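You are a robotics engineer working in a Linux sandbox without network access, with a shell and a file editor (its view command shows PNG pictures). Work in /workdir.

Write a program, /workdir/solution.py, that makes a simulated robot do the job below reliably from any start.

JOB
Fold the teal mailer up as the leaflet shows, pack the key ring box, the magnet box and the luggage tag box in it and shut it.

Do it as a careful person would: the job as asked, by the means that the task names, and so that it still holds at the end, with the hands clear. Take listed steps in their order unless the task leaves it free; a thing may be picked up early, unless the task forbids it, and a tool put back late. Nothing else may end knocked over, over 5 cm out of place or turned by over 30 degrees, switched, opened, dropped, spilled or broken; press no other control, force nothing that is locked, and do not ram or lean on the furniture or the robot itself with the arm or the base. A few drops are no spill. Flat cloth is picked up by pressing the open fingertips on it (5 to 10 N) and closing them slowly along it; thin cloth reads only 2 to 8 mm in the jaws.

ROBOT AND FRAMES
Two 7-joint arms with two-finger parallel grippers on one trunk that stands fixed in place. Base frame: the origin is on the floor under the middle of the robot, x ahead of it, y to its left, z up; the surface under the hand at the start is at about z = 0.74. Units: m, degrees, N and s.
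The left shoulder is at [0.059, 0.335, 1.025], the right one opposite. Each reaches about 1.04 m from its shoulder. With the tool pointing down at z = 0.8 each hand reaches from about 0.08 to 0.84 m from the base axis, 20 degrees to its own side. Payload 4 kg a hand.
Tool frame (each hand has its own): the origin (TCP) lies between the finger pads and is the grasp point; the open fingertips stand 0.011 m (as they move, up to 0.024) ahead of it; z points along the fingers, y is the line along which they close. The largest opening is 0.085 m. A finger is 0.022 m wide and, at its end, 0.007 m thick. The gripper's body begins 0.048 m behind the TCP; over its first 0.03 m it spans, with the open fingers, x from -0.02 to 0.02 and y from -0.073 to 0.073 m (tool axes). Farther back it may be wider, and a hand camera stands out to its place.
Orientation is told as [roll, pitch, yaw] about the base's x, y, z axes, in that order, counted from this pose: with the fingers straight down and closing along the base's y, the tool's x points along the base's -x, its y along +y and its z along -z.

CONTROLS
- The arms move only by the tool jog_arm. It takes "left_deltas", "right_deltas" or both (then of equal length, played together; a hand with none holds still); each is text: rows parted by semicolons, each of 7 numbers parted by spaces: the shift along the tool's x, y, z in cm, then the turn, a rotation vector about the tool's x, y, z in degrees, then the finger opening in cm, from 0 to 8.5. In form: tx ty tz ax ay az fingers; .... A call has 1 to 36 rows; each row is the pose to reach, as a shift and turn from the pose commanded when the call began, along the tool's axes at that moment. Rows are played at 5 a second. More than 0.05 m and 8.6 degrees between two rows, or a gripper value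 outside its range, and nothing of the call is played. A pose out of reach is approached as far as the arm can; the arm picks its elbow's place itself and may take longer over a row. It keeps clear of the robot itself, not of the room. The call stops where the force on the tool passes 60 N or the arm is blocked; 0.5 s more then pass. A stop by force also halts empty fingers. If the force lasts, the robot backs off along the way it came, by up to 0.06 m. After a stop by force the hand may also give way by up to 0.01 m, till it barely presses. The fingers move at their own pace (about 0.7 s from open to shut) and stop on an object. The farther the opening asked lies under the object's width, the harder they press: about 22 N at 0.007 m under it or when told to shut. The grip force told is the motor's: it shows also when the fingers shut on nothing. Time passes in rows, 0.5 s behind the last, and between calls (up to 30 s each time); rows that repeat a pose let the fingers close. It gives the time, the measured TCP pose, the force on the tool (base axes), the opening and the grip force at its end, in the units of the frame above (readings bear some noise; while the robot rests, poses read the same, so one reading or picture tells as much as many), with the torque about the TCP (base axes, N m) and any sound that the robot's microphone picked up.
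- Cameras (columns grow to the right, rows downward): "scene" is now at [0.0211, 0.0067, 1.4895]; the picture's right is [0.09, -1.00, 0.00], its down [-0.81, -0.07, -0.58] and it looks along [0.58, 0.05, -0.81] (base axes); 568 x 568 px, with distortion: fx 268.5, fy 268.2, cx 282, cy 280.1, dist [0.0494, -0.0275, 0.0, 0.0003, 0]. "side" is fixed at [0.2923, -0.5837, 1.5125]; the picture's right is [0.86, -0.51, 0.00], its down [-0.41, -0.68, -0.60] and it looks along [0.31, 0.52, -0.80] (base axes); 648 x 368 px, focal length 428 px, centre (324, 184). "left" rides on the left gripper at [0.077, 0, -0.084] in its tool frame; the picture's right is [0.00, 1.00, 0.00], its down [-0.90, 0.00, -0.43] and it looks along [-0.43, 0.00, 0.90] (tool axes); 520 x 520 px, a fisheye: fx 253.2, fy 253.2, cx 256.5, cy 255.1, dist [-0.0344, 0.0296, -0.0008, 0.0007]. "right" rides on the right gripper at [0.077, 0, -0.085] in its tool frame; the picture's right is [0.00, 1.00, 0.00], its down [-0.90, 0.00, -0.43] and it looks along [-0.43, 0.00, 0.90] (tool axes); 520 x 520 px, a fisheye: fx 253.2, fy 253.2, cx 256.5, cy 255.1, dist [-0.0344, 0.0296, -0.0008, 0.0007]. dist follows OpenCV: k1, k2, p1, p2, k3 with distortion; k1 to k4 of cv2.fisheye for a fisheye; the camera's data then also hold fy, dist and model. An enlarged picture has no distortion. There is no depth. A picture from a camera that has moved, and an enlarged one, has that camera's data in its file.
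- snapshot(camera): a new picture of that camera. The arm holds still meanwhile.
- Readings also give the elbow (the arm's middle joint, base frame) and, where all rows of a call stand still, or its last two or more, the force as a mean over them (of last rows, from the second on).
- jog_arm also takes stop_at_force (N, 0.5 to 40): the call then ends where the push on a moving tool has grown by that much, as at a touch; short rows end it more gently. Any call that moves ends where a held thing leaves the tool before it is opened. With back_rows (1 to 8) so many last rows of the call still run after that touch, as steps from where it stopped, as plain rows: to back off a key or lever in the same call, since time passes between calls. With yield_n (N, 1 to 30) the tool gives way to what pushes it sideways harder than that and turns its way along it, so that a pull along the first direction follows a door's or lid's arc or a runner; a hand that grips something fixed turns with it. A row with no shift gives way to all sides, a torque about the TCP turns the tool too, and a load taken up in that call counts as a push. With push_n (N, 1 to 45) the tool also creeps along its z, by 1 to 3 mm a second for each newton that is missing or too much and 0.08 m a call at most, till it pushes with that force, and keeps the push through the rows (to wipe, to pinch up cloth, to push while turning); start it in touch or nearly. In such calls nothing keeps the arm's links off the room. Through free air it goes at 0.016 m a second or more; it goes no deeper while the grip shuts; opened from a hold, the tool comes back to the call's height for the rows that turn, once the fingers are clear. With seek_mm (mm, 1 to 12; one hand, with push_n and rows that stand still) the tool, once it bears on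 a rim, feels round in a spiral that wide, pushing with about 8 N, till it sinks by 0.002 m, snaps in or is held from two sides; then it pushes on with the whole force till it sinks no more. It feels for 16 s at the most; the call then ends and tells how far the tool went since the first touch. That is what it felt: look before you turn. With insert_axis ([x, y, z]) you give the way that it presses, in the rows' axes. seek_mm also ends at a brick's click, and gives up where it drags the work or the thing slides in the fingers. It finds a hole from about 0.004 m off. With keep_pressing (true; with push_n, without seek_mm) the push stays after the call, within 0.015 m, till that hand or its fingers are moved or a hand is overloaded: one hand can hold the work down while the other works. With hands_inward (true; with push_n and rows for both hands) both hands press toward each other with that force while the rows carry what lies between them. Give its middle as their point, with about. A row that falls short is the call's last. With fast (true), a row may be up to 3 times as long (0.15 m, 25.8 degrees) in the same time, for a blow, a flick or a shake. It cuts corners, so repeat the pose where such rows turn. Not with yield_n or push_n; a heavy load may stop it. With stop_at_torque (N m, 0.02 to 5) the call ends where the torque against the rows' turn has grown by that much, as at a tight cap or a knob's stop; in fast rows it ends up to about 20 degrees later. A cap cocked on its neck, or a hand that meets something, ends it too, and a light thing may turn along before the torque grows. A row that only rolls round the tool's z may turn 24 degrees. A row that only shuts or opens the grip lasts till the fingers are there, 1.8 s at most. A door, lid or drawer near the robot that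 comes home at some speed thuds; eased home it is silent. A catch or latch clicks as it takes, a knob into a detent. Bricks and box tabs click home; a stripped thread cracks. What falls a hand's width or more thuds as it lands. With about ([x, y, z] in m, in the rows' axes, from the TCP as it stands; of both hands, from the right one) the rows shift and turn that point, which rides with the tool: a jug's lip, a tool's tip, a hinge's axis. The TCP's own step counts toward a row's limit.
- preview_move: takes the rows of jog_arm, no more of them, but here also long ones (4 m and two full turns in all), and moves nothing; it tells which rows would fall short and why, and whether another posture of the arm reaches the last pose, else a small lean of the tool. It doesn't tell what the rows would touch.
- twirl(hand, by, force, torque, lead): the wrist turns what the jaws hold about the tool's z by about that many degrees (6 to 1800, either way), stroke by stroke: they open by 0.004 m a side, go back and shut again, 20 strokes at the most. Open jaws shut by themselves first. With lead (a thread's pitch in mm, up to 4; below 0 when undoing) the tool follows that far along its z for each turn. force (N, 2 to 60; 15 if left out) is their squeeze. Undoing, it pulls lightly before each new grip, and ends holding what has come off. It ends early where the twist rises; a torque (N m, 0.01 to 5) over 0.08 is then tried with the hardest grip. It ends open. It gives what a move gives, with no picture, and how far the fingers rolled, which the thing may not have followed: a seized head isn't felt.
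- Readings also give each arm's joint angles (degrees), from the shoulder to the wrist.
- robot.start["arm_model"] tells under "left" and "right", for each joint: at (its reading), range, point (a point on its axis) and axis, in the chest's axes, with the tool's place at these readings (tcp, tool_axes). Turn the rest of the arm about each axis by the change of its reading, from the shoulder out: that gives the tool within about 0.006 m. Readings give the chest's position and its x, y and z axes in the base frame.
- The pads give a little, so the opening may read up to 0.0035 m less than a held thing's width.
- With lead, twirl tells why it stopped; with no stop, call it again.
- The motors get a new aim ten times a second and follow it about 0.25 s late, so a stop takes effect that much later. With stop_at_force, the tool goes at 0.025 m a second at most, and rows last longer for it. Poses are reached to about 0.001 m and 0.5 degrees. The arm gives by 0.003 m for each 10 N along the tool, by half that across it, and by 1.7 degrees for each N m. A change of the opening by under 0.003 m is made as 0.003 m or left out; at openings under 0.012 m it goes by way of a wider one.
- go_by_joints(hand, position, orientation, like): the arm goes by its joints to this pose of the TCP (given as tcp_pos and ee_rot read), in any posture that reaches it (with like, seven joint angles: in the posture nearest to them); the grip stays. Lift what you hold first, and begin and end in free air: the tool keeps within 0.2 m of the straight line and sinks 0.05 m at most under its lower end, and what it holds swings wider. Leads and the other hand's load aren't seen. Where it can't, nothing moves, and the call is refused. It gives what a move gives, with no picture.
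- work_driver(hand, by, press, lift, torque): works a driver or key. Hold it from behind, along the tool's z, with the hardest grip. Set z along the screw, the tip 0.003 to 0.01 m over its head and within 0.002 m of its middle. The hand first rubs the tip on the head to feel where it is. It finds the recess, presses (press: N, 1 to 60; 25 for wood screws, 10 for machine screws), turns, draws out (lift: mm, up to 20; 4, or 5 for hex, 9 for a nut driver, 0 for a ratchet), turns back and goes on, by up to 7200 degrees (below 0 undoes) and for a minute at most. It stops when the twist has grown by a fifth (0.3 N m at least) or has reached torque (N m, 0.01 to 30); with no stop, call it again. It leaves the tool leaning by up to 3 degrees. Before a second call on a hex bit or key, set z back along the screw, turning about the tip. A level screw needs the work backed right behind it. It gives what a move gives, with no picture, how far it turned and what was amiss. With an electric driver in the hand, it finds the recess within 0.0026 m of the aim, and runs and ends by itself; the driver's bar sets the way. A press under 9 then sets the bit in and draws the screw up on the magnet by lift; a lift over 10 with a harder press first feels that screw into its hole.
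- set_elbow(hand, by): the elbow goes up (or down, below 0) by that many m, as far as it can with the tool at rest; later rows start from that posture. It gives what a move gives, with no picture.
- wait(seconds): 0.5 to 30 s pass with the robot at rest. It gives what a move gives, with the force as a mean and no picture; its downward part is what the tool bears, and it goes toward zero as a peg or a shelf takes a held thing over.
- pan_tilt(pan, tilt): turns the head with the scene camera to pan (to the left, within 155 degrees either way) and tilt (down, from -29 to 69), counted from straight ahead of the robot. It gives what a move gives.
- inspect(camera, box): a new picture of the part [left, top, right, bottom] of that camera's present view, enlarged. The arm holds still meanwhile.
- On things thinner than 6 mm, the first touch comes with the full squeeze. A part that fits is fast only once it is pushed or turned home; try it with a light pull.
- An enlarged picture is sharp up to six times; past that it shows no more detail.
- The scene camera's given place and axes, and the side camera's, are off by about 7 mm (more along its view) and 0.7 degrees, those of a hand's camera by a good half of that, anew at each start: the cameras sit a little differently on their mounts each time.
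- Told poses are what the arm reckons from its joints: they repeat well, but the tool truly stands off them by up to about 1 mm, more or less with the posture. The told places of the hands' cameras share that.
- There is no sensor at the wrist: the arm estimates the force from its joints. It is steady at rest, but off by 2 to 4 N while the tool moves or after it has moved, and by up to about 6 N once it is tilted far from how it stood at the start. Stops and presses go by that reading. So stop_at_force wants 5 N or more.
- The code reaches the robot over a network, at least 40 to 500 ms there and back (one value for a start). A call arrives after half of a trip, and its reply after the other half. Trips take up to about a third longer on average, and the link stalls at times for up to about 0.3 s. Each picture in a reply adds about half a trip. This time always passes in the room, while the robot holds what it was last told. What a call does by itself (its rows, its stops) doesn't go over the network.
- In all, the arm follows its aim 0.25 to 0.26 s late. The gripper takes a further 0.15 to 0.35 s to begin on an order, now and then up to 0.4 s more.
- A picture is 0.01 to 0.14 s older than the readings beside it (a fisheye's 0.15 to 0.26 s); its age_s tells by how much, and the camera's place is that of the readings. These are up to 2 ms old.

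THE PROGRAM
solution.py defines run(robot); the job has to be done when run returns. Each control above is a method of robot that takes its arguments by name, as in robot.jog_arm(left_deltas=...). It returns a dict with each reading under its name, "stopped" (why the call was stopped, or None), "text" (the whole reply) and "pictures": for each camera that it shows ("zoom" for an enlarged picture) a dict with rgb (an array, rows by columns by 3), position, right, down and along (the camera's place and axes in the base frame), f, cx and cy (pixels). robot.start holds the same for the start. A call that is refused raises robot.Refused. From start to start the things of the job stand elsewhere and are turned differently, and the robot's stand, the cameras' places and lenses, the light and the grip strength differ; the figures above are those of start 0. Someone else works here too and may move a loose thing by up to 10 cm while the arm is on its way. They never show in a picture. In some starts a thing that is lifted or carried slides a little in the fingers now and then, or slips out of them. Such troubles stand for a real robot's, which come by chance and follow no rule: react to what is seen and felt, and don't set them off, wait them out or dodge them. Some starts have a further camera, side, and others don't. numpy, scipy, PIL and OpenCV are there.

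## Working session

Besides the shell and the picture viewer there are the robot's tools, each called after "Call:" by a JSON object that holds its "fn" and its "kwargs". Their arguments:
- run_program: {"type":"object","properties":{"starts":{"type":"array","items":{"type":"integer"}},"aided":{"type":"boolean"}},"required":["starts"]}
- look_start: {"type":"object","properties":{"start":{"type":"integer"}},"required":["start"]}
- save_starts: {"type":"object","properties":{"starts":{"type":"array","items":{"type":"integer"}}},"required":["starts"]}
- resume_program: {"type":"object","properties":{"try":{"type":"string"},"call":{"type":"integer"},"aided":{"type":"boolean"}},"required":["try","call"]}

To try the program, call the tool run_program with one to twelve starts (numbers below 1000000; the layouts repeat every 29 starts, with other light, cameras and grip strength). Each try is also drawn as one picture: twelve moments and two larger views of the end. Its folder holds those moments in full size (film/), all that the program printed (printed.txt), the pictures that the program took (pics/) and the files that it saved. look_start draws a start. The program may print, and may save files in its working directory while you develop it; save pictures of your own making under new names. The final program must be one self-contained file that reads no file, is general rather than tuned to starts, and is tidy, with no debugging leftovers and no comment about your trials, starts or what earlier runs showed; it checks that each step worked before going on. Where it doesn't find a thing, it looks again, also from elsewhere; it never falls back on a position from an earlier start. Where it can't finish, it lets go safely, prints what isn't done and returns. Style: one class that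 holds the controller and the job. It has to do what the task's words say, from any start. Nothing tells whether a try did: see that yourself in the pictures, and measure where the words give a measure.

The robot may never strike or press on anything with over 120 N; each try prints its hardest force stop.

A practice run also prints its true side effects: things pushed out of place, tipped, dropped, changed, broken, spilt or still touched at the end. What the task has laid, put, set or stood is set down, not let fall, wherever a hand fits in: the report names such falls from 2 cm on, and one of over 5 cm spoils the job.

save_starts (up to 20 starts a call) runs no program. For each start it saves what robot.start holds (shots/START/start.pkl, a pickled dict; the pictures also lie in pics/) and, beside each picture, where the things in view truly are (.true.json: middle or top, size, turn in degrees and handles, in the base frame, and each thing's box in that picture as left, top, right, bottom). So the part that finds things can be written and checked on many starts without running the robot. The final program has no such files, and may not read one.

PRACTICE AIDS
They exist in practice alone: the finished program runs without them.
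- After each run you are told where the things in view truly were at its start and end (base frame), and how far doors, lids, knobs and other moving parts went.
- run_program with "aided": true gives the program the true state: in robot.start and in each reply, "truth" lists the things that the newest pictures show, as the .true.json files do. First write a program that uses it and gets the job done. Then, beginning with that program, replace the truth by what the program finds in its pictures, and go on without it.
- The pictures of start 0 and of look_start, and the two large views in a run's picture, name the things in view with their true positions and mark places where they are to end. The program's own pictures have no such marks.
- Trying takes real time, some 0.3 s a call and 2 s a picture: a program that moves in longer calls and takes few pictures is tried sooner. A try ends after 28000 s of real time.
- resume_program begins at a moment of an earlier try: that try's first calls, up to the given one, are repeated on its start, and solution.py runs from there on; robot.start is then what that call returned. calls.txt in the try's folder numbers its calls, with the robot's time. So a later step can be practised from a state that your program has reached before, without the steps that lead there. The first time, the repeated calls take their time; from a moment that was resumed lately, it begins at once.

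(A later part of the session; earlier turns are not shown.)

```bash
cd /workdir && cat src/2_see.py src/3_boxes.py
```

```text
    # ------------------------------------------------------------------ pictures

    def prepare(self, picture, camera):
        """A picture with its camera's data and the channels that the eyes work on.

        'rgb' is balanced so that the table is white. 'evidence' is 1 on faces of the card, -1 off them
        and 0 where an arm or the leaflet's teal print leaves it open.
        """
        rgb = cv2.GaussianBlur(np.float32(picture['rgb']), (0, 0), 0.7)
        view = dict(picture, camera=camera, rgb=rgb, position=1000 * np.array(picture['position']),
                    axes=np.array([picture['right'], picture['down'], picture['along']]))
        if camera not in self.whites:
            patch = self.from_above(view, 'rgb', np.arange(370, 620, 10), np.arange(-450, 450, 10)).reshape(-1, 3)
            self.whites[camera] = np.median(patch[patch[:, 0] >= np.nanmedian(patch[:, 0])], axis=0)
        rgb /= self.whites[camera]
        teal = (rgb[..., 1] + rgb[..., 2]) / 2 - rgb[..., 0]
        is_teal = rgb[..., 1:].min(2) > 1.35 * rgb[..., 0] + 0.01
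        arms, prints = np.zeros((2, *teal.shape), np.uint8)
        if camera == 'scene':
            balls = self.arm_balls()
            depths = np.maximum((balls[:, :3] - view['position']) @ view['axes'][2], 50)
            for pixel, radius in zip(self.project(view, balls[:, :3]), 1.1 * view['f'] * balls[:, 3] / depths):
                cv2.circle(arms, [int(v) for v in pixel], int(radius), 1, -1)
            for outline in self.prints:
                cv2.fillPoly(prints, [np.int32(self.project(view, outline))], 1)
        unbroken = teal / np.maximum(cv2.morphologyEx(teal, cv2.MORPH_CLOSE, np.ones((7, 7), np.uint8)), 0.01)
        evidence = np.where(is_teal, np.clip((unbroken - 0.65) / 0.2, -1, 1), -1)
        evidence[np.where(evidence > 0, prints, arms) > 0] = 0
        return dict(view, teal=teal, is_teal=np.float32(is_teal), evidence=np.float32(evidence), arms=np.float32(arms))

    def arm_balls(self):
        """Balls (middle and radius) that cover both forearms and hands."""
        balls = []
        for hand in HANDS:
            place, axes, opening = self.measured(hand)
            tool = [(0, 0, z, 46) for z in range(-90, -320, -20)] + [(80, 0, -103, 28), (-42, 0, -104, 28)]
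            for sign in (-1, 1):
                tool += [(55, 25 * sign, -157, 32), (0, 42 * sign, -70, 32), (0, sign * (opening / 2 + 14), -35, 27),
                         (0, sign * (opening / 2 + 5), -8, 18), (0, sign * (opening / 2 + 3), 12, 15)]
            balls += [(*(place + axes @ ball[:3]), ball[3]) for ball in tool]
            elbow = 1000 * np.array(self.reading[hand + '_elbow'])
            balls += [(*middle, 55) for middle in np.linspace(place - 310 * axes[:, 2], elbow, 14)]
        return np.array(balls)

    def eye(self, view):
        return view['position'] + self.mounts[view['camera']][:3] @ view['axes']

    def project(self, view, points):
        local = (points - self.eye(view)) @ view['axes'].T @ turn(*self.mounts[view['camera']][3:])
        across, depth, k = local[..., :2], local[..., 2:], view.get('dist')
        radius = np.linalg.norm(across, axis=-1, keepdims=True) + 1e-9
        if k is not None and view['model'] == 'fisheye':
            angle = np.arctan2(radius, depth)
            reach = angle * np.polyval([*k[::-1], 1], angle ** 2)
        else:
            reach = np.minimum(radius / np.maximum(depth, 1), 2.0)
            if k is not None:
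                reach = reach * np.polyval([k[4], k[1], k[0], 1], reach ** 2)
        return across / radius * reach * [view['f'], view.get('fy', view['f'])] + [view['cx'], view['cy']]

    @staticmethod
    def sample(image, pixels):
        """The image's values at an array of pixels; NaN outside the picture."""
        grid = pixels.reshape(-1, pixels.shape[-2], 2).astype(np.float32)
        values = cv2.remap(image, grid, None, cv2.INTER_LINEAR, borderValue=(np.nan,) * 3)
        return values.reshape(pixels.shape[:-1] + image.shape[2:])

    def from_above(self, view, channel, xs, ys, height=0):
        """A channel laid out on a level plane; the rows follow xs and the columns ys."""
        grid = np.stack(np.broadcast_arrays(xs[:, None], ys[None], TABLE + height), -1)
        return self.sample(view[channel], self.project(view, grid))

    def snapshot(self, camera):
        return self.prepare(self.robot.snapshot(camera=camera)['pictures'][camera], camera)

    def close_up(self, points, margin=25):
        """An enlarged picture of the head camera that holds these points."""
        pixels = self.project(self.overview, points)
        rows, columns = self.overview['teal'].shape
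        half = min(np.ptp(pixels, axis=0).max() / 2 + margin, rows / 2 - 1)
        middle = np.clip((pixels.min(0) + pixels.max(0)) / 2, half, [columns - 1 - half, rows - 1 - half])
        box = [int(v) for v in (*(middle - half), *(middle + half))]
        return self.prepare(self.robot.inspect(camera='scene', box=box)['pictures']['zoom'], 'scene')

    # ------------------------------------------------------------------ the mailer's model

    def build_model(self):
        """The panels, a map of the flat blank and points along every panel's rim."""
        self.panels = dict(MIDDLE_PANELS)
        for side, sign in SIDE.items():
            for name, (parent, pivot, axis, outline) in RIGHT_PANELS.items():
                self.panels[f'{side} {name}'] = (
                    f'{side} {parent}' if parent in RIGHT_PANELS else parent, (sign * pivot[0], 0), (0, sign * axis[1]),
                    [(sign * x, y) for x, y in outline][::sign])
        self.folds = dict.fromkeys(self.panels, 0.0)
        self.chart = np.zeros((600, 600), np.uint8)
        rim = []
        for index, (_, _, _, outline) in enumerate(self.panels.values()):
            corners = np.array(outline, float)
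            cv2.fillPoly(self.chart, [np.int32(16 * (corners + 300))], index + 1, shift=4)
            for a, b in zip(corners, np.roll(corners, -1, 0)):
                count, along = int(np.linalg.norm(b - a) / 5), unit(b - a)
                rim += [(index, *(a + (b - a) * (k + 0.5) / count), along[1], -along[0]) for k in range(count)]
        rim = np.array(rim)
        self.rim_panel = rim[:, 0].astype(int)
        self.rim_points = np.c_[rim[:, 1:3], np.full(len(rim), 1.5)]
        self.rim_outward = np.c_[rim[:, 3:], np.zeros(len(rim))]
        self.rim_is_cut = self.charted(self.rim_points + 1.5 * self.rim_outward) == 0

    def charted(self, points):
        cells = np.clip(np.round(points[..., :2]) + 300, 0, 599).astype(int)
        return self.chart[cells[..., 1], cells[..., 0]]

    @property
    def axes(self):
        return turn(z=self.place[2])

    def point(self, x, y, z):
        """A point of the mailer's frame in the base frame."""
        return np.array([*self.place[:2], TABLE]) + self.axes @ [x, y, z]

    def local(self, points):
        return (points - self.point(0, 0, 0)) @ self.axes

    def frames(self):
        """Each panel's rotation and shift from the flat blank to the base frame.

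        A back crease below zero stands for the blank that has rocked onto its back wall and lifts its floor.
        """
        frames, back = {None: (self.axes, self.point(0, 0, 0))}, self.folds['back wall']
        folds = {**self.folds, 'floor': max(-back, 0), 'back wall': abs(back)}
        for name, (parent, pivot, axis, _) in self.panels.items():
            fold, pivot = turn(*np.multiply(axis, folds[name])), np.array([*pivot, 1.5])
            rotation, shift = frames[parent]
            frames[name] = rotation @ fold, shift + rotation @ (pivot - fold @ pivot)
        return [np.array([frames[name][part] for name in self.panels]) for part in (0, 1)]

    def rim(self, eye):
        """The rim points on the faces turned to the eye, with their outward and facing directions."""
        rotations, shifts = (part[self.rim_panel] for part in self.frames())
        points = np.einsum('nij,nj->ni', rotations, self.rim_points) + shifts
        facing = rotations[:, :, 2] * np.sign(np.sum(rotations[:, :, 2] * (eye - points), 1, keepdims=True))
        return points + 1.5 * facing, np.einsum('nij,nj->ni', rotations, self.rim_outward), facing

    def card_ahead(self, eye, points):
        """How far before each point (behind it, if negative) the line of sight first meets card."""
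        rays, first = unit(points - eye), np.full(len(points), 1e6)
        for index, (rotation, shift) in enumerate(zip(*self.frames())):
            start, way = (eye - shift) @ rotation, rays @ rotation
            length = (1.5 - start[2]) / (way[:, 2] + 1e-9)
            hit = (self.charted(start + length[:, None] * way) == index + 1) & (length > 0)
            first[hit] = np.minimum(first, length)[hit]
        return np.linalg.norm(points - eye, axis=1) - first

    def contour(self, view):
        """Where teal should end in this view: rim indices, pixels and outward directions."""
        eye = self.eye(view)
        points, outward, facing = self.rim(eye)
        sight = unit(eye - points)
        slant = np.sum(sight * facing, 1, keepdims=True)
        along = np.cross(outward, facing)
        away = np.cross(sight, along)
        away = unit(away * np.sign(np.sum(away * outward, 1, keepdims=True)))
        shown = (self.card_ahead(eye, points - 3 * outward) < 0) & (self.card_ahead(eye, points + 2 * away) < 4)
        clear = self.card_ahead(eye, points + 4 * away) < -1e4
        cut_shows = self.rim_is_cut & (np.sum(sight * outward, 1) > 0.35)
        chosen = np.flatnonzero(shown & (clear | cut_shows) & (slant[:, 0] > 0.08))
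        pixels = self.project(view, points[chosen])
        tangents = unit(self.project(view, (points + along)[chosen]) - pixels)
        normals = tangents[:, ::-1] * [1, -1]
        normals *= np.sign(np.sum(normals * (self.project(view, (points + away)[chosen]) - pixels), 1, keepdims=True))
        return chosen, pixels, normals

    def find_edges(self, image, pixels, normals, reach):
        """The offset along each normal at which the image falls most steeply, and that fall."""
        offsets = np.arange(-reach - 1, reach + 1.1, 0.5)
        line = pixels[:, None] + offsets[:, None] * normals[:, None]
        beside = normals[:, None, ::-1] * [1, -1]
        profile = sum(self.sample(image, line + k * beside) for k in (-1.5, 0, 1.5)) / 3
        fall = np.nan_to_num(profile[:, :-4] - profile[:, 4:])
        offsets = offsets[2:-2]
        best = np.argmax(fall * np.exp(-0.5 * (offsets / reach) ** 2), 1)
        rows, inner = np.arange(len(best)), np.clip(best, 1, len(offsets) - 2)
        before, peak, after = (fall[rows, inner + k] for k in (-1, 0, 1))
        shift = np.clip((after - before) / np.maximum(4 * peak - 2 * before - 2 * after, 1e-6), -1, 1)
        return offsets[inner] + shift / 2, peak

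    def fit(self, views, creases=(), cameras=(), reaches=(10, 5, 2.5)):
        """Moves the model (and the cameras' mounts) until its contour lies on the pictures' edges."""
        def assign(values):
            self.place = values[:3].copy()
            self.folds.update(zip(creases, values[3:]))
            self.mounts.update(zip(cameras, values[3 + len(creases):].reshape(-1, 6).copy()))

        def misses(values):
            assign(values)
            gaps = [np.sum((self.project(view, self.rim(self.eye(view))[0][chosen]) - pixels) * normals, 1)
                    for view, chosen, pixels, normals in matches]
            gaps = np.concatenate(gaps)
            return np.r_[np.sign(gaps) * np.sqrt(np.log1p((4 * gaps / reach) ** 2)), (values - expected) / leeway]

        values = np.r_[self.place, [self.folds[c] for c in creases], [v for c in cameras for v in self.mounts[c]]]
        expected = np.r_[values[:3 + len(creases)], np.zeros(6 * len(cameras))]
        leeway = np.r_[10, 10, 5, [10] * len(creases), [4, 4, 4, 0.4, 0.4, 0.4] * len(cameras)]
        for reach in reaches:
            matches = []
            for view in views:
                chosen, pixels, normals = self.contour(view)
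                offsets, fall = self.find_edges(view['teal'], pixels, normals, reach)
                pixels = pixels + offsets[:, None] * normals
                good = (fall > 0.03) & (self.sample(view['is_teal'], pixels - 2.5 * normals) > 0.5)
                matches.append((view, chosen[good], pixels[good], normals[good]))
            values = least_squares(misses, values, x_scale=leeway, max_nfev=8).x
            assign(values)

    def outlines(self):
        return [np.c_[outline, np.full(len(outline), 1.5)] @ rotation.T + shift
                for (_, _, _, outline), rotation, shift in zip(self.panels.values(), *self.frames())]

    def drawn(self, view):
        """The pixels that the card's faces should fill; its cut edges are left out."""
        mask, eye = np.zeros(view['teal'].shape, np.uint8), self.eye(view)
        for corners in self.outlines():
            cv2.fillPoly(mask, [np.int32(16 * self.project(view, corners))], 1, shift=4)
        points, outward, facing = self.rim(eye)
        cut = self.rim_is_cut & (np.sum(unit(eye - points) * outward, 1) > 0.35)
        cut &= self.card_ahead(eye, points - 1.5 * facing) < 3
        along = 3 * np.cross(outward, facing)
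        strips = np.stack([points - along, points + along, points + along - 2 * facing, points - along - 2 * facing], 1)
        for strip in np.int32(16 * self.project(view, strips[cut] - 0.5 * facing[cut, None])):
            cv2.fillConvexPoly(mask, strip, 0, shift=4)
        return mask > 0

    def agreement(self, view):
        """The share of the model's contour, where no arm hides it, that lies on an edge of the teal."""
        _, pixels, normals = self.contour(view)
        fall = self.find_edges(view['teal'], pixels, normals, 2)[1]
        on_edge = (fall > 0.03) & (self.sample(view['is_teal'], pixels - 3.5 * normals) > 0.5)
        return on_edge.sum() / max(np.sum(on_edge | (self.sample(view['arms'], pixels) < 0.5)), 40)

    def scan(self, view, crease, angles):
        """Sets a crease to the angle that the view bears out best."""
        scores = []
        for angle in angles:
            self.folds[crease] = angle
            scores.append(view['evidence'][self.drawn(view)].sum())
        self.folds[crease] = float(angles[np.argmax(scores)])

    def search(self, view, yaws, cell=4):
        """Sets the model to the place on the table where its shape covers the teal best."""
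        xs, ys = np.arange(-100.0, 1150, cell), np.arange(-900.0, 900, cell)
        evidence = np.nan_to_num(self.from_above(view, 'evidence', xs, ys))
        eye, best, size = self.eye(view), (-np.inf, self.place), 800 // cell + 1
        for yaw in yaws:
            self.place = np.r_[self.place[:2], yaw]
            shape = np.zeros((size, size), np.float32)
            for corners in self.outlines():
                shadow = eye + (corners - eye) * (TABLE - eye[2]) / (corners[:, 2:] - eye[2])
                cv2.fillPoly(shape, [np.int32(np.round((shadow[:, 1::-1] - self.place[1::-1]) / cell) + size // 2)], 1)
            scores = cv2.filter2D(evidence, -1, shape)
            row, column = np.unravel_index(np.argmax(scores), scores.shape)
            if scores[row, column] > best[0]:
                best = scores[row, column], np.array([xs[row], ys[column], yaw])
        self.place = best[1]

    # ------------------------------------------------------------------ the table and the boxes

    def survey_table(self):
        """Finds the table's front and left edges and the leaflet, whose print is teal too."""
        view = self.overview
        xs, ys = np.arange(170.0, 1300, 2), np.arange(-600.0, 800, 2)
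        rgb = self.from_above(view, 'rgb', xs, ys)
        blue = np.clip(rgb[:120, np.abs(ys) < 400, 2], 0, 0.75)
        self.edge = xs[3 + np.argmax(np.nanmedian(blue[6:] - blue[:-6], axis=1))]
        self.far = self.edge + 450
        grey = rgb[(xs > self.edge + 60) & (xs < self.edge + 300)].mean(2)
        dip = np.nan_to_num(grey[:, :-14] - grey[:, 14:])
        self.left_edge = ys[14 + np.argmax(np.median(dip, axis=0) * (ys[14:] > 450))]
        printed = (self.from_above(view, 'is_teal', xs, ys) > 0.5) & (xs[:, None] > self.far)
        printed &= ~(self.from_above(dict(view, card=np.float32(self.drawn(view))), 'card', xs, ys) > 0)
        count, patches, sizes, _ = cv2.connectedComponentsWithStats(
            cv2.morphologyEx(np.uint8(printed), cv2.MORPH_OPEN, np.ones((7, 7), np.uint8)))
        self.prints = []
        for patch in range(1, count):
            grown = cv2.dilate(np.uint8(patches == patch), np.ones((7, 7), np.uint8))
            hull = cv2.convexHull(cv2.findNonZero(grown))[:, 0]
            self.prints.append(np.c_[xs[hull[:, 1]], ys[hull[:, 0]], np.full(len(hull), TABLE)])

    @staticmethod
    def label(name, across, along):
        """The colours of a box's top at these places on it."""
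        (width, length), (card, bands, (x, y, radius)) = BOXES[name], LABELS[name]
        colours = np.broadcast_to(np.float32(card), (*across.shape, 3))
        inset = np.minimum(0.4 * width - abs(across), along + 0.14 * length)
        layers = [(np.minimum(inset, top - along), colour) for top, colour in bands]
        layers.append((radius - np.hypot(across - x, along - y), (118, 114, 110)))
        for reach, line in ((0.4, 0.245), (0.24, 0.385)):
            layers.append((np.minimum(reach * width - abs(across), 1.8 - abs(along + line * length)),
                           0.65 * np.float32(card)))
        for depth, colour in layers:
            share = np.clip(0.5 + depth / 3, 0, 1)[..., None]
            colours = colours * (1 - share) + share * colour
        return np.float32(colours / 100)

    def search_box(self, view, name, xs, ys, height=BOX_HEIGHT):
        """The places (x, y, yaw) on a level grid that look most like the box's top, best first."""
        rgb = np.nan_to_num(self.from_above(view, 'rgb', xs, ys, height))
        cell, (width, length) = xs[1] - xs[0], BOXES[name]
        half = int(50 / cell)
        dx, dy = np.mgrid[-half:half + 1, -half:half + 1] * cell
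        grey, square = rgb.mean(2), (rgb ** 2).mean(2)
        best, best_yaw = np.zeros((2, len(xs), len(ys)))
        for yaw in range(0, 360, 10):
            across, along = dx * cos(yaw) + dy * sin(yaw), dy * cos(yaw) - dx * sin(yaw)
            inside = np.float32((abs(across) < width / 2 - 1) & (abs(along) < length / 2 - 1))
            pattern = self.label(name, across, along)
            pattern = (pattern - pattern[inside > 0].mean()) * inside[..., None]
            mean, power = (cv2.filter2D(image, -1, inside / inside.sum()) for image in (grey, square))
            spread = np.sqrt(3 * inside.sum() * (np.maximum(power - mean ** 2, 0) + 0.002))
            match = sum(cv2.filter2D(rgb[..., k], -1, pattern[..., k]) for k in range(3))
            match /= spread * np.linalg.norm(pattern)
            best_yaw[match > best] = yaw
            best = np.maximum(best, match)
        rows, columns = np.nonzero((best == cv2.dilate(best, np.ones((half, half)))) & (best > 0.4))
        return [np.array([xs[rows[k]], ys[columns[k]], best_yaw[rows[k], columns[k]]])
                for k in np.argsort(-best[rows, columns])[:4]]

    def fit_box(self, view, name, middle, axes, leeway):
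        """Refines the middle and the axes of a box's top; the third result tells how well it matches."""
        width, length = BOXES[name]
        across, along = np.meshgrid(np.arange(2.5 - width / 2, width / 2 - 2, 1.5),
                                    np.arange(2.5 - length / 2, length / 2 - 2, 1.5))
        spots, pattern = np.dstack([across, along, 0 * across]), self.label(name, across, along)
        pattern = (pattern - pattern.mean()) / pattern.std()
        pixel = np.linalg.norm(middle - view['position']) / view['f']

        def moved(change):
            return middle + axes @ change[:3], axes @ turn(*change[3:])

        def seen(change):
            place, turned = moved(change)
            colours = np.nan_to_num(self.sample(image, self.project(view, place + spots @ turned.T)))
            return (colours - colours.mean()) / (colours.std() + 1e-6)

        def misses(steps):
            return np.r_[(seen(steps * leeway) - pattern).ravel(), steps]

        def slopes(steps):
            return np.transpose([(misses(steps + d) - misses(steps - d)) / 0.2 for d in 0.1 * np.eye(6)])

        steps, leeway = np.zeros(6), np.array(leeway, float)
        for blur in (3.0, 1.0):
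            image = cv2.GaussianBlur(view['rgb'], (0, 0), blur / pixel)
            steps = least_squares(misses, steps, slopes, loss='soft_l1', f_scale=0.5, max_nfev=15).x
        return *moved(steps * leeway), float(np.mean(seen(steps * leeway) * pattern))

    def spot_box(self, view, name, xs, ys, height=BOX_HEIGHT):
        """The box's place (x, y, yaw) within a level grid, or None where the view does not show it."""
        for x, y, yaw in self.search_box(view, name, xs, ys, height):
            middle, axes, match = self.fit_box(view, name, np.array([x, y, TABLE + height]), turn(z=yaw),
                                               (4, 4, 0, 0, 0, 5))
            self.last_match = match
            if match > 0.75:
                return np.array([*middle[:2], np.degrees(np.arctan2(axes[1, 0], axes[0, 0]))])
        return None
```

```bash
cd /workdir && ls runs | tail -12; ls dev; ls runs/046_start1 | head -8; grep -n "^==" runs/046_start1/log.txt | head -30; sed -n '/== 17/,$p' runs/046_start1/log.txt | cut -c1-230 | head -90
```

```text
040_start8
041_start8
042_start2
043_start2
044_start2
045_start2
046_start0
046_start1
046_start10
046_start6
047_start1
048_start1
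aid.py
cam.py
e1.py
e10.py
e11.py
e12.py
e13.py
e14.py
e15.py
e16.py
e17.py
e2.py
e3.py
e4.py
e5.py
e6.py
e7.py
e8.py
e9.py
ear.py
ed.py
geo.py
label_k.npy
label_l.npy
label_m.npy
lib.py
o1.py
off.py
q1.py
rv.py
steps.py
t1.py
t2.py
t3.py
t4.py
t5.py
t6.py
wing.py
x1.py
calls.txt
film
film.png
log.txt
pics
printed.txt
solution.py
state_00.pkl
1:== 0 survey the table (call 0)
17:== 1 find the key ring box (call 30)
19:== 2 find the magnet box (call 31)
21:== 3 find the luggage tag box (call 32)
23:== 4 set the key ring box aside (call 33)
38:== 5 set the magnet box aside (call 48)
53:== 6 set the luggage tag box aside (call 63)
55:== 7 slide the blank into reach (call 64)
107:== 8 crease the back wall (call 114)
129:== 9 crease the front wall (call 135)
151:== 10 stand the back wall up (call 156)
166:== 11 stand the front wall up (call 171)
180:== 12 move the mailer out (call 190)
198:== 13 fold the right back ear in (call 211)
215:== 14 fold the right front ear in (call 228)
225:== 15 fold the left back ear in (call 238)
245:== 16 fold the left front ear in (call 257)
255:== 17 raise the left side wall (call 267)
268:== 18 raise the right side wall (call 279)
290:== 19 roll the right side wall in (call 300)
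== 17 raise the left side wall (call 267)
 look 268 x1 [493. -51. -90.] err [-1.2  0.7 -0.3] q 0.98 {'rfe': (97, 91), 'low': (-1, 0)} tilt 0 | bw=81 fw=75 lbe=86 lfe=90 rbe=86 rfe=91
   269 jog left tip [-249.9   -1.3    5.2] F [-0.6  1.6  0. ] w 40.0 q [  5  44 -18 104  22  36  50]  
   270 jog left tip [-250.2   -1.6    0.1] F [-1.6  2.2  1.2] w 40.0 q [  5  44 -18 105  22  35  50] stopped in row 5 (left hand): the force on the tool changed by as much 
   271 jog left tip [-241.4   -1.1    0.3] F [-2.2  1.6  0.2] w 40.0 q [  6  44 -18 104  22  35  49]  
   272 jog left tip [-241.2   -0.3   -0.1] F [-2.2  5.4  0.1] w 40.0 q [  6  44 -18 104  22  35  49]  
   273 jog left tip [-240.3   -1.     6.6] F [-3.1  5.9 -0.3] w 40.0 q [  1  51 -23  89  16  56  58]  
   274 jog left tip [-240.1    0.3    7. ] F [-2.   7.7  0. ] w 40.0 q [  2  52 -24  88  18  58  62]  
   275 jog left tip [-110.4   -2.6  115.3] F [-1.4  3.  -0.7] w 40.0 q [ -5  39 -38  98   7  41  60]  
   276 jog left tip [-234.5    0.   128.8] F [-0.9  1.3 -0.1] w 40.0 q [-13  33 -36 100  12  49  66]  
   277 jog left tip [-235.7    0.   236.4] F [-0.3  1.  -0.2] w 40.0 q [-15  26 -39  90   7  66  68]  
   278 go_ left tip [-389.4 -143.9  317.2] F [-0.5  1.5 -0.8] w 40.0 q [-26  -2 -22 102  -1  80  94]  
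 look 279 x1 [493. -51. -90.] err [-1.1  0.6 -0.2] q 0.98 {'rfe': (98, 91), 'low': (38, 38)} tilt 0 | bw=81 fw=75 lbe=86 lfe=90 low=38 rbe=86 rfe=91
== 18 raise the right side wall (call 279)
   280 jog right tip [ 28.   -9.1 220.6] F [ 0.1 -1.2 -0.9] w 0.0 q [ -1  26 -40  93  14  56 138]  
   281 go_ right tip [ 289.8 -141.1  314.9] F [-0.8 -0.9 -0.5] w 0.0 q [-22  -2 -19 102  -1  80  94]  
 look 282 x1 [492.  -51.  -90.1] err [-0.9  0.4  0. ] q 0.98 {} tilt 0 | bw=81 fw=75 lbe=86 lfe=90 low=38 rbe=86 rfe=91
   283 jog left tip [-151.8  -39.9  169.1] F [-1.6  1.3 -0.6] w 0.0 q [ -4  28 -36 101   6  50 108]  
   284 jog left tip [-27.7  -8.4 108.1] F [-0.8  1.2  0.5] w 0.0 q [ 15  41 -36  92  28  46 120]  
 look 285 x1 [492.  -51.  -90.1] err [-1.1  0.5  0.1] q 0.98 {} tilt 0 | bw=81 fw=75 lbe=86 lfe=90 low=38 rbe=86 rfe=91
   286 jog left tip [-28.7  -9.4  10.1] F [-1.7  1.4 -0.1] w 0.0 q [ 19  49 -30  97  34  32 114]  
   287 jog left tip [-28.9  -8.7   4. ] F [-2.   1.7  2.2] w 0.0 q [ 19  50 -29  97  35  32 114] stopped in row 7 (left hand): the force on the tool changed by as much 
   288 jog left tip [-28.7  -8.6   3.1] F [-8.7  9.9 31.8] w 0.0 q [ 19  50 -29  96  35  32 114]  
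 look 289 x1 [493.  -52.  -90.1] err [-1.8  1.3  0.2] q 0.98 {} tilt 0 | bw=81 fw=75 lbe=86 lfe=90 low=38 rbe=86 rfe=91
   290 jog right tip [246.9  -1.5   6.2] F [0.7 0.6 0.4] w 40.0 q [ -5  41 -14 108  16  32  67]  
   291 jog right tip [247.8  -1.5  -0.2] F [-0.5  1.3  1.3] w 40.0 q [ -5  42 -13 109  17  31  67] stopped in row 5 (right hand): the force on the tool changed by as muc 
   292 jog right tip [242.5   0.   -0.4] F [ 0.  -2.4  0.3] w 40.0 q [ -4  42 -13 108  17  32  66]  
   293 jog right tip [242.3  -0.1  -0.4] F [ 0.3 -6.3  0.7] w 39.7 q [ -4  42 -13 108  17  32  66]  
   294 jog right tip [241.6  -1.5   6. ] F [-0.2 -4.8 -1.1] w 39.7 q [ -7  48 -16  93  13  53  71]  
   295 jog right tip [241.5   0.1   7.2] F [-1.4 -8.5  0.7] w 40.0 q [ -6  49 -18  92  15  55  75]  
   296 jog right tip [112.5  -0.9 116.3] F [-0.3 -1.4 -0.4] w 40.0 q [-17  36 -36 104   0  42  78]  
   297 jog right tip [238.5  -0.3 130.1] F [ 1.5 -1.6 -1.1] w 40.0 q [-24  31 -31 102   7  50  83]  
   298 jog right tip [238.6  -0.3 237. ] F [-0.7 -0.6 -2.3] w 40.0 q [-27  23 -34  92   2  68  84]  
   299 go_ right tip [ 288.4 -142.2  317.6] F [ 0.3  0.  -0.5] w 40.0 q [-28  -2 -25 102  -1  80  94]  
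 look 300 x1 [493. -52. -90.] err [-1.4  1.4 -0. ] q 0.98 {} tilt 0 | bw=81 fw=75 lbe=86 lfe=90 low=38 rbe=86 rfe=91 row=83 rwt=7
== 19 roll the right side wall in (call 300)
 look 301 x1 [493. -52. -90.] err [-1.   1.4  0.1] q 0.98 {} tilt 0 | bw=81 fw=75 lbe=86 lfe=90 low=38 rbe=86 rfe=91 row=83 rwt=7
   302 jog right tip [138.5  -4.9 107.5] F [-1.1 -1.   0.4] w 60.0 q [-34  44 -59 109  30  39 143]  
   303 jog right tip [81.4 -4.8 56.3] F [ 0.1 -1.9  2.9] w 60.0 q [-15  45 -47 109  37  32 130]  
   304 jog left tip [-27.4 -10.8  96.5] F [-1.   1.1  0.8] w 0.0 q [ 15  42 -37  93  30  44 118]  
   305 jog left tip [-190.2  -40.   170. ] F [-1.3  0.8  0. ] w 0.0 q [-13  27 -41 104   7  50 112]  
   306 jog left tip [-190.5  -40.8  236.4] F [-1.2  0.5 -0.6] w 0.0 q [-15  22 -43  96   4  62 113]  
   307 go_ left tip [-390.9 -141.9  315.1] F [-0.7  1.   0.1] w 0.0 q [-30  -2 -26 102  -1  80  94]  
   308 jog right tip [97.1 -3.9 23.4] F [0.1 0.5 4.1] w 12.8 q [  2  44 -34 105  42  40 119]  
   309 jog right tip [98.  -4.3 23.4] F [-1.6 -1.2  4.3] w 9.9 q [  2  44 -34 105  42  40 118]  
   310 jog right tip [98.8 -2.2  2.8] F [-4.7 -6.9 31.7] w 9.9 q [  4  46 -32 106  45  37 116]  
   311 jog right tip [96.  -2.3  2.2] F [ 1.8 -0.1  7.1] w 20.3 q [  3  47 -32 106  44  37 117]  
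   312 jog right tip [97.4 -8.1 20.4] F [-0.8 -0.4 -1.7] w 9.1 q [  2  45 -35 106  42  40 119]  
   313 jog right tip [97.2 -7.1  3.1] F [-7.8 -5.1 35.2] w 9.6 q [  3  46 -32 106  45  37 116]  
   314 jog right tip [96.1 -6.9  1.1] F [-0.6  0.   5.7] w 20.8 q [  3  47 -33 106  44  37 117]  
   315 jog right tip [95.  -7.7 20.9] F [-0.6  0.  -2. ] w 9.1 q [  2  45 -35 106  42  40 118]  
   316 jog right tip [94.3 -6.6  2.6] F [-8.8 -6.  32.9] w 9.1 q [  3  46 -33 106  45  37 116]  
   317 jog right tip [93.1 -6.4  1.1] F [-1.3 -0.5  6.1] w 20.8 q [  3  47 -33 106  45  37 116]  
   318 jog right tip [96.2 -6.9 20.7] F [-0.9 -0.5 -1.1] w 9.1 q [  2  45 -35 105  42  40 118]  
   319 jog right tip [96.2 -6.2  2.9] F [-8.1 -3.8 32.1] w 9.1 q [  3  46 -33 106  45  37 116]  
   320 jog right tip [96.1 -6.2  1.2] F [-1.4  0.6  5.4] w 20.3 q [  3  47 -33 106  44  38 117]  
   321 jog right tip [190.  -41.4 168. ] F [-0.8  0.9 -2.4] w 9.1 q [-16  25 -39 104  18  58 109]  
   322 jog right tip [190.  -41.1 233.9] F [ 0.8 -1.6 -1.9] w 9.1 q [-18  20 -41  96  14  69 113]  
   323 go_ right tip [ 289.7 -142.7  315.5] F [-0.1 -0.2 -0.8] w 9.1 q [-28  -2 -24 102  -1  80  94]  
!! TROUBLE 323 roll the right side wall in | the right tab did not click
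!! VISION 328 x5 [ 402.2 -343.  -145.3] err [ 89.8 292.5  55.3] q 0.24 {'bw': (90, -80), 'fw': (90, 80)} tilt 9 | bw=80 fw=80 lbe=86 lfe=90 low=38 rbe=90 rfe=90 riw=119 row=90 rwt=61
   329 jog right tip [ 25.1 -51.1 110.6] F [ 0.2 -0.9 -0.7] w 45.1 q [-21  17 -28 128  13  38  18]  
!! VISION 334 x5 [ 213.5 -274.1 -105.2] err [188.7 -68.9 -40.1] q 0.01 {} tilt 65 | bw=78 fw=80 lbe=85 lfe=89 low=38 rbe=90 rfe=87 riw=71 row=90 rwt=61
   335 jog right tip [  3.  145.6 237.3] F [-1.6 -0.1  0.5] w 45.1 q [-27   2 -30 114   1  64  31]  
   336 go_ right tip [ 28.3 149.3 318.1] F [-0.9 -0.6 -1.8] w 45.1 q [-29  -2 -26 102  -1  80  94]  
!! VISION 341 x5 [ 197.  -297.2 -104.4] err [16.5 23.1 -0.8] q 0.09 {} tilt 65 | bw=79 fw=80 lbe=85 lfe=89 low=38 rbe=90 rfe=87 riw=71 row=90 rwt=61
   342 jog right tip [131.6 -41.4 213.8] F [-1.2  1.3  0. ] w 45.1 q [-51 -26   2 138   0  68 130]  
!! REACH right hand out of reach, approached as far as the arm can: row 8 (row 8: the arm would meet the robot's body; short by 0.037 m and 2.0 degrees)
!! TROUBLE 342 roll the right side wall in | the right hand fell short
   343 jog right tip [131.5 -41.7 284.7] F [-1.3 -1.8 -1.5] w 45.1 q [-51 -30   1 126   0  84 129]  
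   344 go_ right tip [  3.2 159.1 317.7] F [ 0.3 -1.  -2.1] w 45.1 q [-27  -2 -24 102  -1  80  94]  
!! VISION 349 x5 [ 196.4 -297.6 -139.9] err [ 0.7  0.4 35.5] q 0.08 {} tilt 64 | bw=79 fw=80 lbe=85 lfe=89 low=38 rbe=86 rfe=87 riw=71 row=53 rwt=38
   350 jog right tip [ 42.9  19.2 252.2] F [-0.1 -0.1 -2.3] w 45.1 q [-32 -28 -12 131  -6  77  85]  
!! REACH right hand out of reach, approached as far as the arm can: row 6 (row 6: the arm would meet the robot's body; short by 0.037 m and 6.0 degrees)
!! TROUBLE 350 roll the right side wall in | the right hand fell short
   351 go_ right tip [-90.8 131.6 317.3] F [-0.8 -0.2 -1.6] w 45.1 q [-22  -2 -19 102  -1  80  94]  
!! VISION 356 x5 [ 209.8 -275.7 -139.1] err [-13.5 -21.9  -0.8] q 0.03 {} tilt 64 | bw=80 fw=80 lbe=85 lfe=89 low=38 rbe=86 rfe=87 riw=71 row=52 rwt=38
   357 jog right tip [ 71.2   7.9 243.4] F [ 0.7  0.8 -1. ] w 45.1 q [ 22 -30   9 134   5  76  44]  
!! REACH right hand out of reach, approached as far as the arm can: row 6 (row 6: the arm would meet the robot's body; short by 0.012 m and 2.0 degrees)
!! TROUBLE 357 roll the right side wall in | the right hand fell short
!! GAVE UP roll the right side wall in
   358 go_ right tip [-64.3 140.9 317.4] F [-1.1 -2.2 -0.4] w 45.1 q [-23  -2 -19 102  -1  80  93]  
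END bw=80 fw=80 lbe=85 lfe=89 low=38 rbe=86 rfe=87 riw=71 row=52 rwt=38 {'krb': [-666, -249, 8, -41, 0], 'mb': [-217, 334, 8, -41, 0], 'ltb': [-557, -401, 8, -61, 0]} sim 846 s real 1166 calls 358
```

```bash
cd /workdir && grep -h "^END" runs/046_start6/log.txt runs/045_start2/log.txt | cut -c1-300; sed -n '/== 10/,/== 21/p' runs/046_start6/log.txt | grep -v "^   " | cut -c1-200; sed -n '/== 19/,/== 21/p' runs/046_start6/log.txt | cut -c1-200
```

```text
END bw=91 f=88 fw=89 lbe=90 lfe=90 liw=90 low=90 lwt=89 lw=89 l=91 rbe=90 rfe=90 riw=98 row=90 rwt=82 rw=91 {'krb': [1, 0, 11, 0, 0], 'mb': [-1, 5, 27, 1, 0], 'ltb': [-1, 1, 43, 1, 0]} sim 1022 s real 1514 calls 446
END bw=91 f=88 fw=89 lbe=89 lfe=90 liw=95 low=90 lwt=85 lw=91 l=91 rbe=89 riw=95 row=90 rwt=84 rw=89 {'krb': [0, 3, 11, 1, 0], 'mb': [0, 4, 27, 1, 0], 'ltb': [1, 5, 43, 1, 0]} sim 1270 s real 512 calls 603
== 10 stand the back wall up (call 159)
 look 162 x1 [342.6 -50.9 -91.2] err [-0.5  1.1  0.1] q 0.99 {} tilt 24 | bw=24 fw=39
 look 166 x1 [344.  -51.  -91.4] err [-0.1  1.  -0.4] q 1.00 {'bw': (23, 24)} tilt 0 | bw=24 fw=39
 look 174 x1 [344.  -51.  -91.4] err [-0.1  0.9 -0.5] q 0.97 {'bw': (94, 93), 'lbe': (-30, -27)} tilt 0 | bw=93 fw=39 lbe=-27 l=2 rbe=-54
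== 11 stand the front wall up (call 174)
 look 175 x1 [344.  -51.  -91.4] err [ 0.   0.9 -0.5] q 0.97 {'fw': (39, 39)} tilt 0 | bw=93 fw=39 lbe=-27 l=2 rbe=-54
 look 182 x1 [345.  -51.  -92.2] err [1.4 0.9 0.3] q 0.97 {'fw': (91, 92), 'lfe': (-28, -27)} tilt 0 | bw=92 fw=92 lbe=-27 lfe=-27 l=2 rbe=-54 rfe=-27
== 12 move the mailer out (call 182)
 look 186 x1 [345.  -51.  -91.9] err [0.7 1.2 0.3] q 0.97 {} tilt 0 | bw=92 fw=92 lbe=-27 lfe=-27 l=2 rbe=-27 rfe=-27
 look 188 x1 [345.  -51.  -91.9] err [0.5 1.3 0.3] q 0.98 {} tilt 0 | bw=92 fw=92 lbe=-27 lfe=-27 l=2 rbe=-27 rfe=-27
 look 194 x1 [458.  -50.  -89.9] err [0.9 1.1 0.1] q 0.98 {} tilt 0 | bw=88 fw=90 lbe=-27 lfe=-27 rbe=-27 rfe=-27
== 13 fold the right back ear in (call 194)
 look 195 x1 [458.  -50.  -89.9] err [0.7 1.1 0.1] q 0.97 {} tilt 0 | bw=88 fw=90 lbe=-27 lfe=-27 rbe=-27 rfe=-27
 look 198 x1 [458.  -50.  -89.9] err [0.7 1.2 0.2] q 0.99 {} tilt 0 | bw=88 fw=90 lbe=-27 lfe=-27 rbe=-27 rfe=-27
 look 202 x1 [458.  -50.  -89.9] err [0.6 1.3 0.1] q 0.98 {'rbe': (-28, -27)} tilt 0 | bw=88 fw=90 lbe=-27 lfe=-27 rbe=-27 rfe=-27
 look 211 x1 [460.  -50.  -89.1] err [0.5 1.5 0.3] q 0.99 {'rbe': (88, 86)} tilt 0 | bw=82 fw=90 lbe=-27 lfe=-27 rbe=86 rfe=-27
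== 14 fold the right front ear in (call 211)
 look 212 x1 [460.  -50.  -89.1] err [0.7 1.4 0.3] q 0.99 {'rfe': (-27, -27)} tilt 0 | bw=82 fw=90 lbe=-27 lfe=-27 rbe=86 rfe=-27
 look 221 x1 [461.  -51.  -89.1] err [-0.2  1.8  0.3] q 0.98 {'rfe': (92, 89)} tilt 0 | bw=82 fw=84 lbe=-27 lfe=-27 rbe=86 rfe=89
== 15 fold the left back ear in (call 221)
 look 224 x1 [460.  -50.  -89.1] err [-0.2  1.4  0.3] q 0.99 {} tilt 0 | bw=82 fw=84 lbe=-27 lfe=-27 rbe=86 rfe=89
 look 227 x1 [460.  -50.  -89.1] err [-0.2  1.2  0.3] q 0.99 {} tilt 0 | bw=82 fw=84 lbe=-27 lfe=-27 rbe=86 rfe=89
 look 231 x1 [460.  -50.  -89.1] err [-0.2  1.2  0.2] q 1.00 {'lbe': (-27, -27), 'rfe': (98, 89)} tilt 0 | bw=82 fw=84 lbe=-27 lfe=-27 rbe=86 rfe=89
 look 240 x1 [460.  -50.  -88.9] err [0.1 1.6 0.1] q 0.99 {'lbe': (87, 86), 'rfe': (99, 89)} tilt 0 | bw=80 fw=84 lbe=86 lfe=-27 rbe=86 rfe=89
!! ELBOW 0.5181 wall 684.0
== 16 fold the left front ear in (call 240)
 look 241 x1 [460.  -50.  -88.9] err [0.1 1.4 0.1] q 0.99 {'lfe': (-27, -27), 'rfe': (101, 89)} tilt 0 | bw=80 fw=84 lbe=86 lfe=-27 rbe=86 rfe=89
 look 250 x1 [460.  -49.  -89.1] err [0.3 0.8 0.3] q 0.99 {'lfe': (93, 92), 'rfe': (100, 89)} tilt 0 | bw=80 fw=85 lbe=86 lfe=92 rbe=86 rfe=89
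!! ELBOW 0.4758 wall 684.0
== 17 raise the left side wall (call 250)
 look 251 x1 [460.  -49.  -89.1] err [0.8 0.9 0.1] q 0.99 {'rfe': (99, 89), 'low': (-2, 0)} tilt 0 | bw=80 fw=85 lbe=86 lfe=92 rbe=86 rfe=89
 look 262 x1 [461.  -50.  -89.2] err [0.3 1.6 0.1] q 0.99 {'rfe': (99, 89), 'low': (39, 38)} tilt 0 | bw=80 fw=85 lbe=86 lfe=92 low=38 lwt=7 rbe=86 rfe=89
== 18 raise the right side wall (call 262)
 look 265 x1 [460.  -50.  -89.2] err [0.6 1.3 0.1] q 0.97 {} tilt 0 | bw=80 fw=85 lbe=86 lfe=92 low=38 rbe=86 rfe=89
 look 268 x1 [460.  -50.  -89.1] err [0.4 1.5 0. ] q 0.98 {} tilt 0 | bw=80 fw=85 lbe=86 lfe=92 low=38 rbe=86 rfe=89
 look 272 x1 [461.  -50.  -89.1] err [-0.3  1.   0.2] q 0.98 {} tilt 0 | bw=80 fw=85 lbe=86 lfe=92 low=38 rbe=86 rfe=89
 look 283 x1 [461.  -51.  -89.2] err [-0.3  2.3  0.3] q 0.98 {} tilt 0 | bw=80 fw=85 lbe=86 lfe=92 low=38 rbe=86 rfe=89 row=84
== 19 roll the right side wall in (call 283)
 look 284 x1 [461.  -51.  -89.2] err [-0.   2.3  0.3] q 0.98 {} tilt 0 | bw=80 fw=85 lbe=86 lfe=92 low=38 rbe=86 rfe=89 row=84
== 20 roll the left side wall in (call 297)
 look 298 x1 [461.  -48.  -89.7] err [1.2 0.7 0.6] q 0.95 {} tilt 0 | bw=88 fw=88 lbe=85 lfe=92 low=38 rbe=89 rfe=89 riw=98 row=90 rwt=82
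 look 301 x1 [461.  -48.  -89.7] err [1.2 0.6 0.6] q 0.94 {} tilt 0 | bw=88 fw=88 lbe=85 lfe=92 low=38 rbe=89 rfe=89 riw=98 row=90 rwt=82
 look 305 x1 [461.  -48.  -89.7] err [1.  0.6 0.5] q 0.97 {} tilt 0 | bw=88 fw=88 lbe=85 lfe=92 low=38 rbe=89 rfe=89 riw=98 row=90 rwt=82
== 21 pack the key ring box (call 318)
== 19 roll the right side wall in (call 283)
 look 284 x1 [461.  -51.  -89.2] err [-0.   2.3  0.3] q 0.98 {} tilt 0 | bw=80 fw=85 lbe=86 lfe=92 low=38 rbe=86 rfe=89 row=84
   285 jog right tip [136.6  -3.7 108.5] F [-0.8  0.   0.6] w 60.0 q [-36  43 -62 114  32  37 140]  
   286 jog right tip [79.7 -4.3 57.7] F [2.4 1.  3.5] w 60.0 q [-16  44 -49 114  39  30 126]  
   287 jog left tip [-26.3 -10.1  96.4] F [ 0.1 -0.4  0.7] w 0.0 q [ 16  39 -36  98  30  41 113]  
   288 jog left tip [-190.3  -39.6  170.8] F [ 1.4 -0.9  1.5] w 0.0 q [-14  23 -43 109   5  48 111]  
   289 jog left tip [-190.6  -40.   237.8] F [ 0.3  0.1 -0.3] w 0.0 q [-18  17 -45 102   1  60 113]  
   290 go_ left tip [-391.5 -103.8  315.4] F [ 0.  -0.5  0.3] w 0.0 q [-31  -2 -27 102  -1  80  94]  
   291 jog right tip [93.9 -3.6 24.6] F [0.5 3.2 7.7] w 12.4 q [  2  43 -36 110  44  38 115]  
   292 jog right tip [95.  -3.7 24.7] F [0.1 0.7 5.4] w 9.2 q [  2  43 -36 110  44  38 114]  
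   293 jog right tip [94.9 -1.7  3.6] F [ 1.3  1.5 22.5] w 9.2 q [  4  45 -33 111  48  35 112]  click
   294 jog right tip [96.4 -3.8  3.5] F [2.4 0.1 4.7] w 20.0 q [  4  45 -34 111  47  35 112]  
   295 jog right tip [189.5 -39.8 169.6] F [-0.9  0.   2.3] w 0.0 q [-18  22 -42 108  18  56 109]  
   296 jog right tip [189.4 -39.6 236.1] F [ 0.3  2.1 -0.6] w 0.0 q [-21  17 -44 100  13  68 114]  
   297 go_ right tip [ 288.9 -116.   315.9] F [0.5 0.3 0. ] w 0.0 q [-29  -2 -26 102  -1  80  94]  
== 20 roll the left side wall in (call 297)
 look 298 x1 [461.  -48.  -89.7] err [1.2 0.7 0.6] q 0.95 {} tilt 0 | bw=88 fw=88 lbe=85 lfe=92 low=38 rbe=89 rfe=89 riw=98 row=90 rwt=82
   299 jog right tip [150.5 -40.5 170. ] F [1.3 1.3 1.2] w 0.0 q [-18  20 -34 110  -3  50 129]  
   300 jog right tip [ 26.1  -9.3 110.1] F [-0.1  0.4  1.3] w 0.0 q [  5  32 -34 107  20  37 133]  
 look 301 x1 [461.  -48.  -89.7] err [1.2 0.6 0.6] q 0.94 {} tilt 0 | bw=88 fw=88 lbe=85 lfe=92 low=38 rbe=89 rfe=89 riw=98 row=90 rwt=82
   302 jog right tip [25.  -8.5 12.4] F [0.7 0.3 1.2] w 0.0 q [ 12  41 -23 112  26  21 128]  
   303 jog right tip [25.1 -8.1  4.4] F [0.2 0.9 3.8] w 0.0 q [ 13  42 -22 112  27  20 127] stopped in row 8 (right hand): the force on the tool changed by as muc 
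   304 jog right tip [24.8 -8.2  3.7] F [-4.4 -4.3 31.7] w 0.0 q [ 13  42 -23 112  27  19 127]  
 look 305 x1 [461.  -48.  -89.7] err [1.  0.6 0.5] q 0.97 {} tilt 0 | bw=88 fw=88 lbe=85 lfe=92 low=38 rbe=89 rfe=89 riw=98 row=90 rwt=82
   306 jog left tip [-135.9   -6.4  107.9] F [0.  0.3 0.7] w 60.0 q [-13  37 -48 112  20  30 138]  
   307 jog left tip [-78.6  -7.2  57. ] F [-1.9 -0.4  1.7] w 60.0 q [  7  41 -34 108  25  27 126]  
   308 jog right tip [25.5 -9.  99.9] F [-0.7 -0.1  2.5] w 0.0 q [  5  33 -34 108  21  35 131]  
   309 jog right tip [189.1 -39.7 169.1] F [-0.3 -0.4  1.5] w 0.0 q [-24  20 -35 111  -2  51 134]  
   310 jog right tip [189.3 -40.7 235.5] F [ 0.7  1.  -0.6] w 0.0 q [-27  14 -36 104  -5  63 135]  
   311 go_ right tip [ 291.  -116.6  315.5] F [1.1 0.5 1.9] w 0.0 q [-30  -2 -26 102  -1  80  94]  
   312 jog left tip [-93.3  -6.5  23.7] F [-0.3 -1.   5.1] w 20.0 q [ 21  44 -24 101  30  39 117]  
   313 jog left tip [-94.1  -6.5  24.6] F [1.4 0.4 2.4] w 10.4 q [ 21  44 -24 101  30  39 116]  
   314 jog left tip [-91.9  -4.5   2.4] F [-3.4  3.7 29.2] w 9.6 q [ 23  46 -22 101  32  36 115]  click
   315 jog left tip [-92.3  -4.4   1.5] F [ 3.5 -0.7  7.6] w 20.8 q [ 23  46 -23 101  32  36 115]  
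   316 jog left tip [-190.5  -41.8  166.9] F [ 0.9 -0.9 -0.3] w 0.0 q [  9  23 -25 104  11  56 101]  
   317 jog left tip [-190.5  -41.8  232.1] F [ 0.3 -1.6  0.3] w 0.0 q [  8  18 -26  96   9  68 103]  
   318 go_ left tip [-389.  -106.7  315.9] F [ 0.7 -1.2  0. ] w 0.0 q [-20  -2 -17 102  -1  80  93]  
== 21 pack the key ring box (call 318)
```

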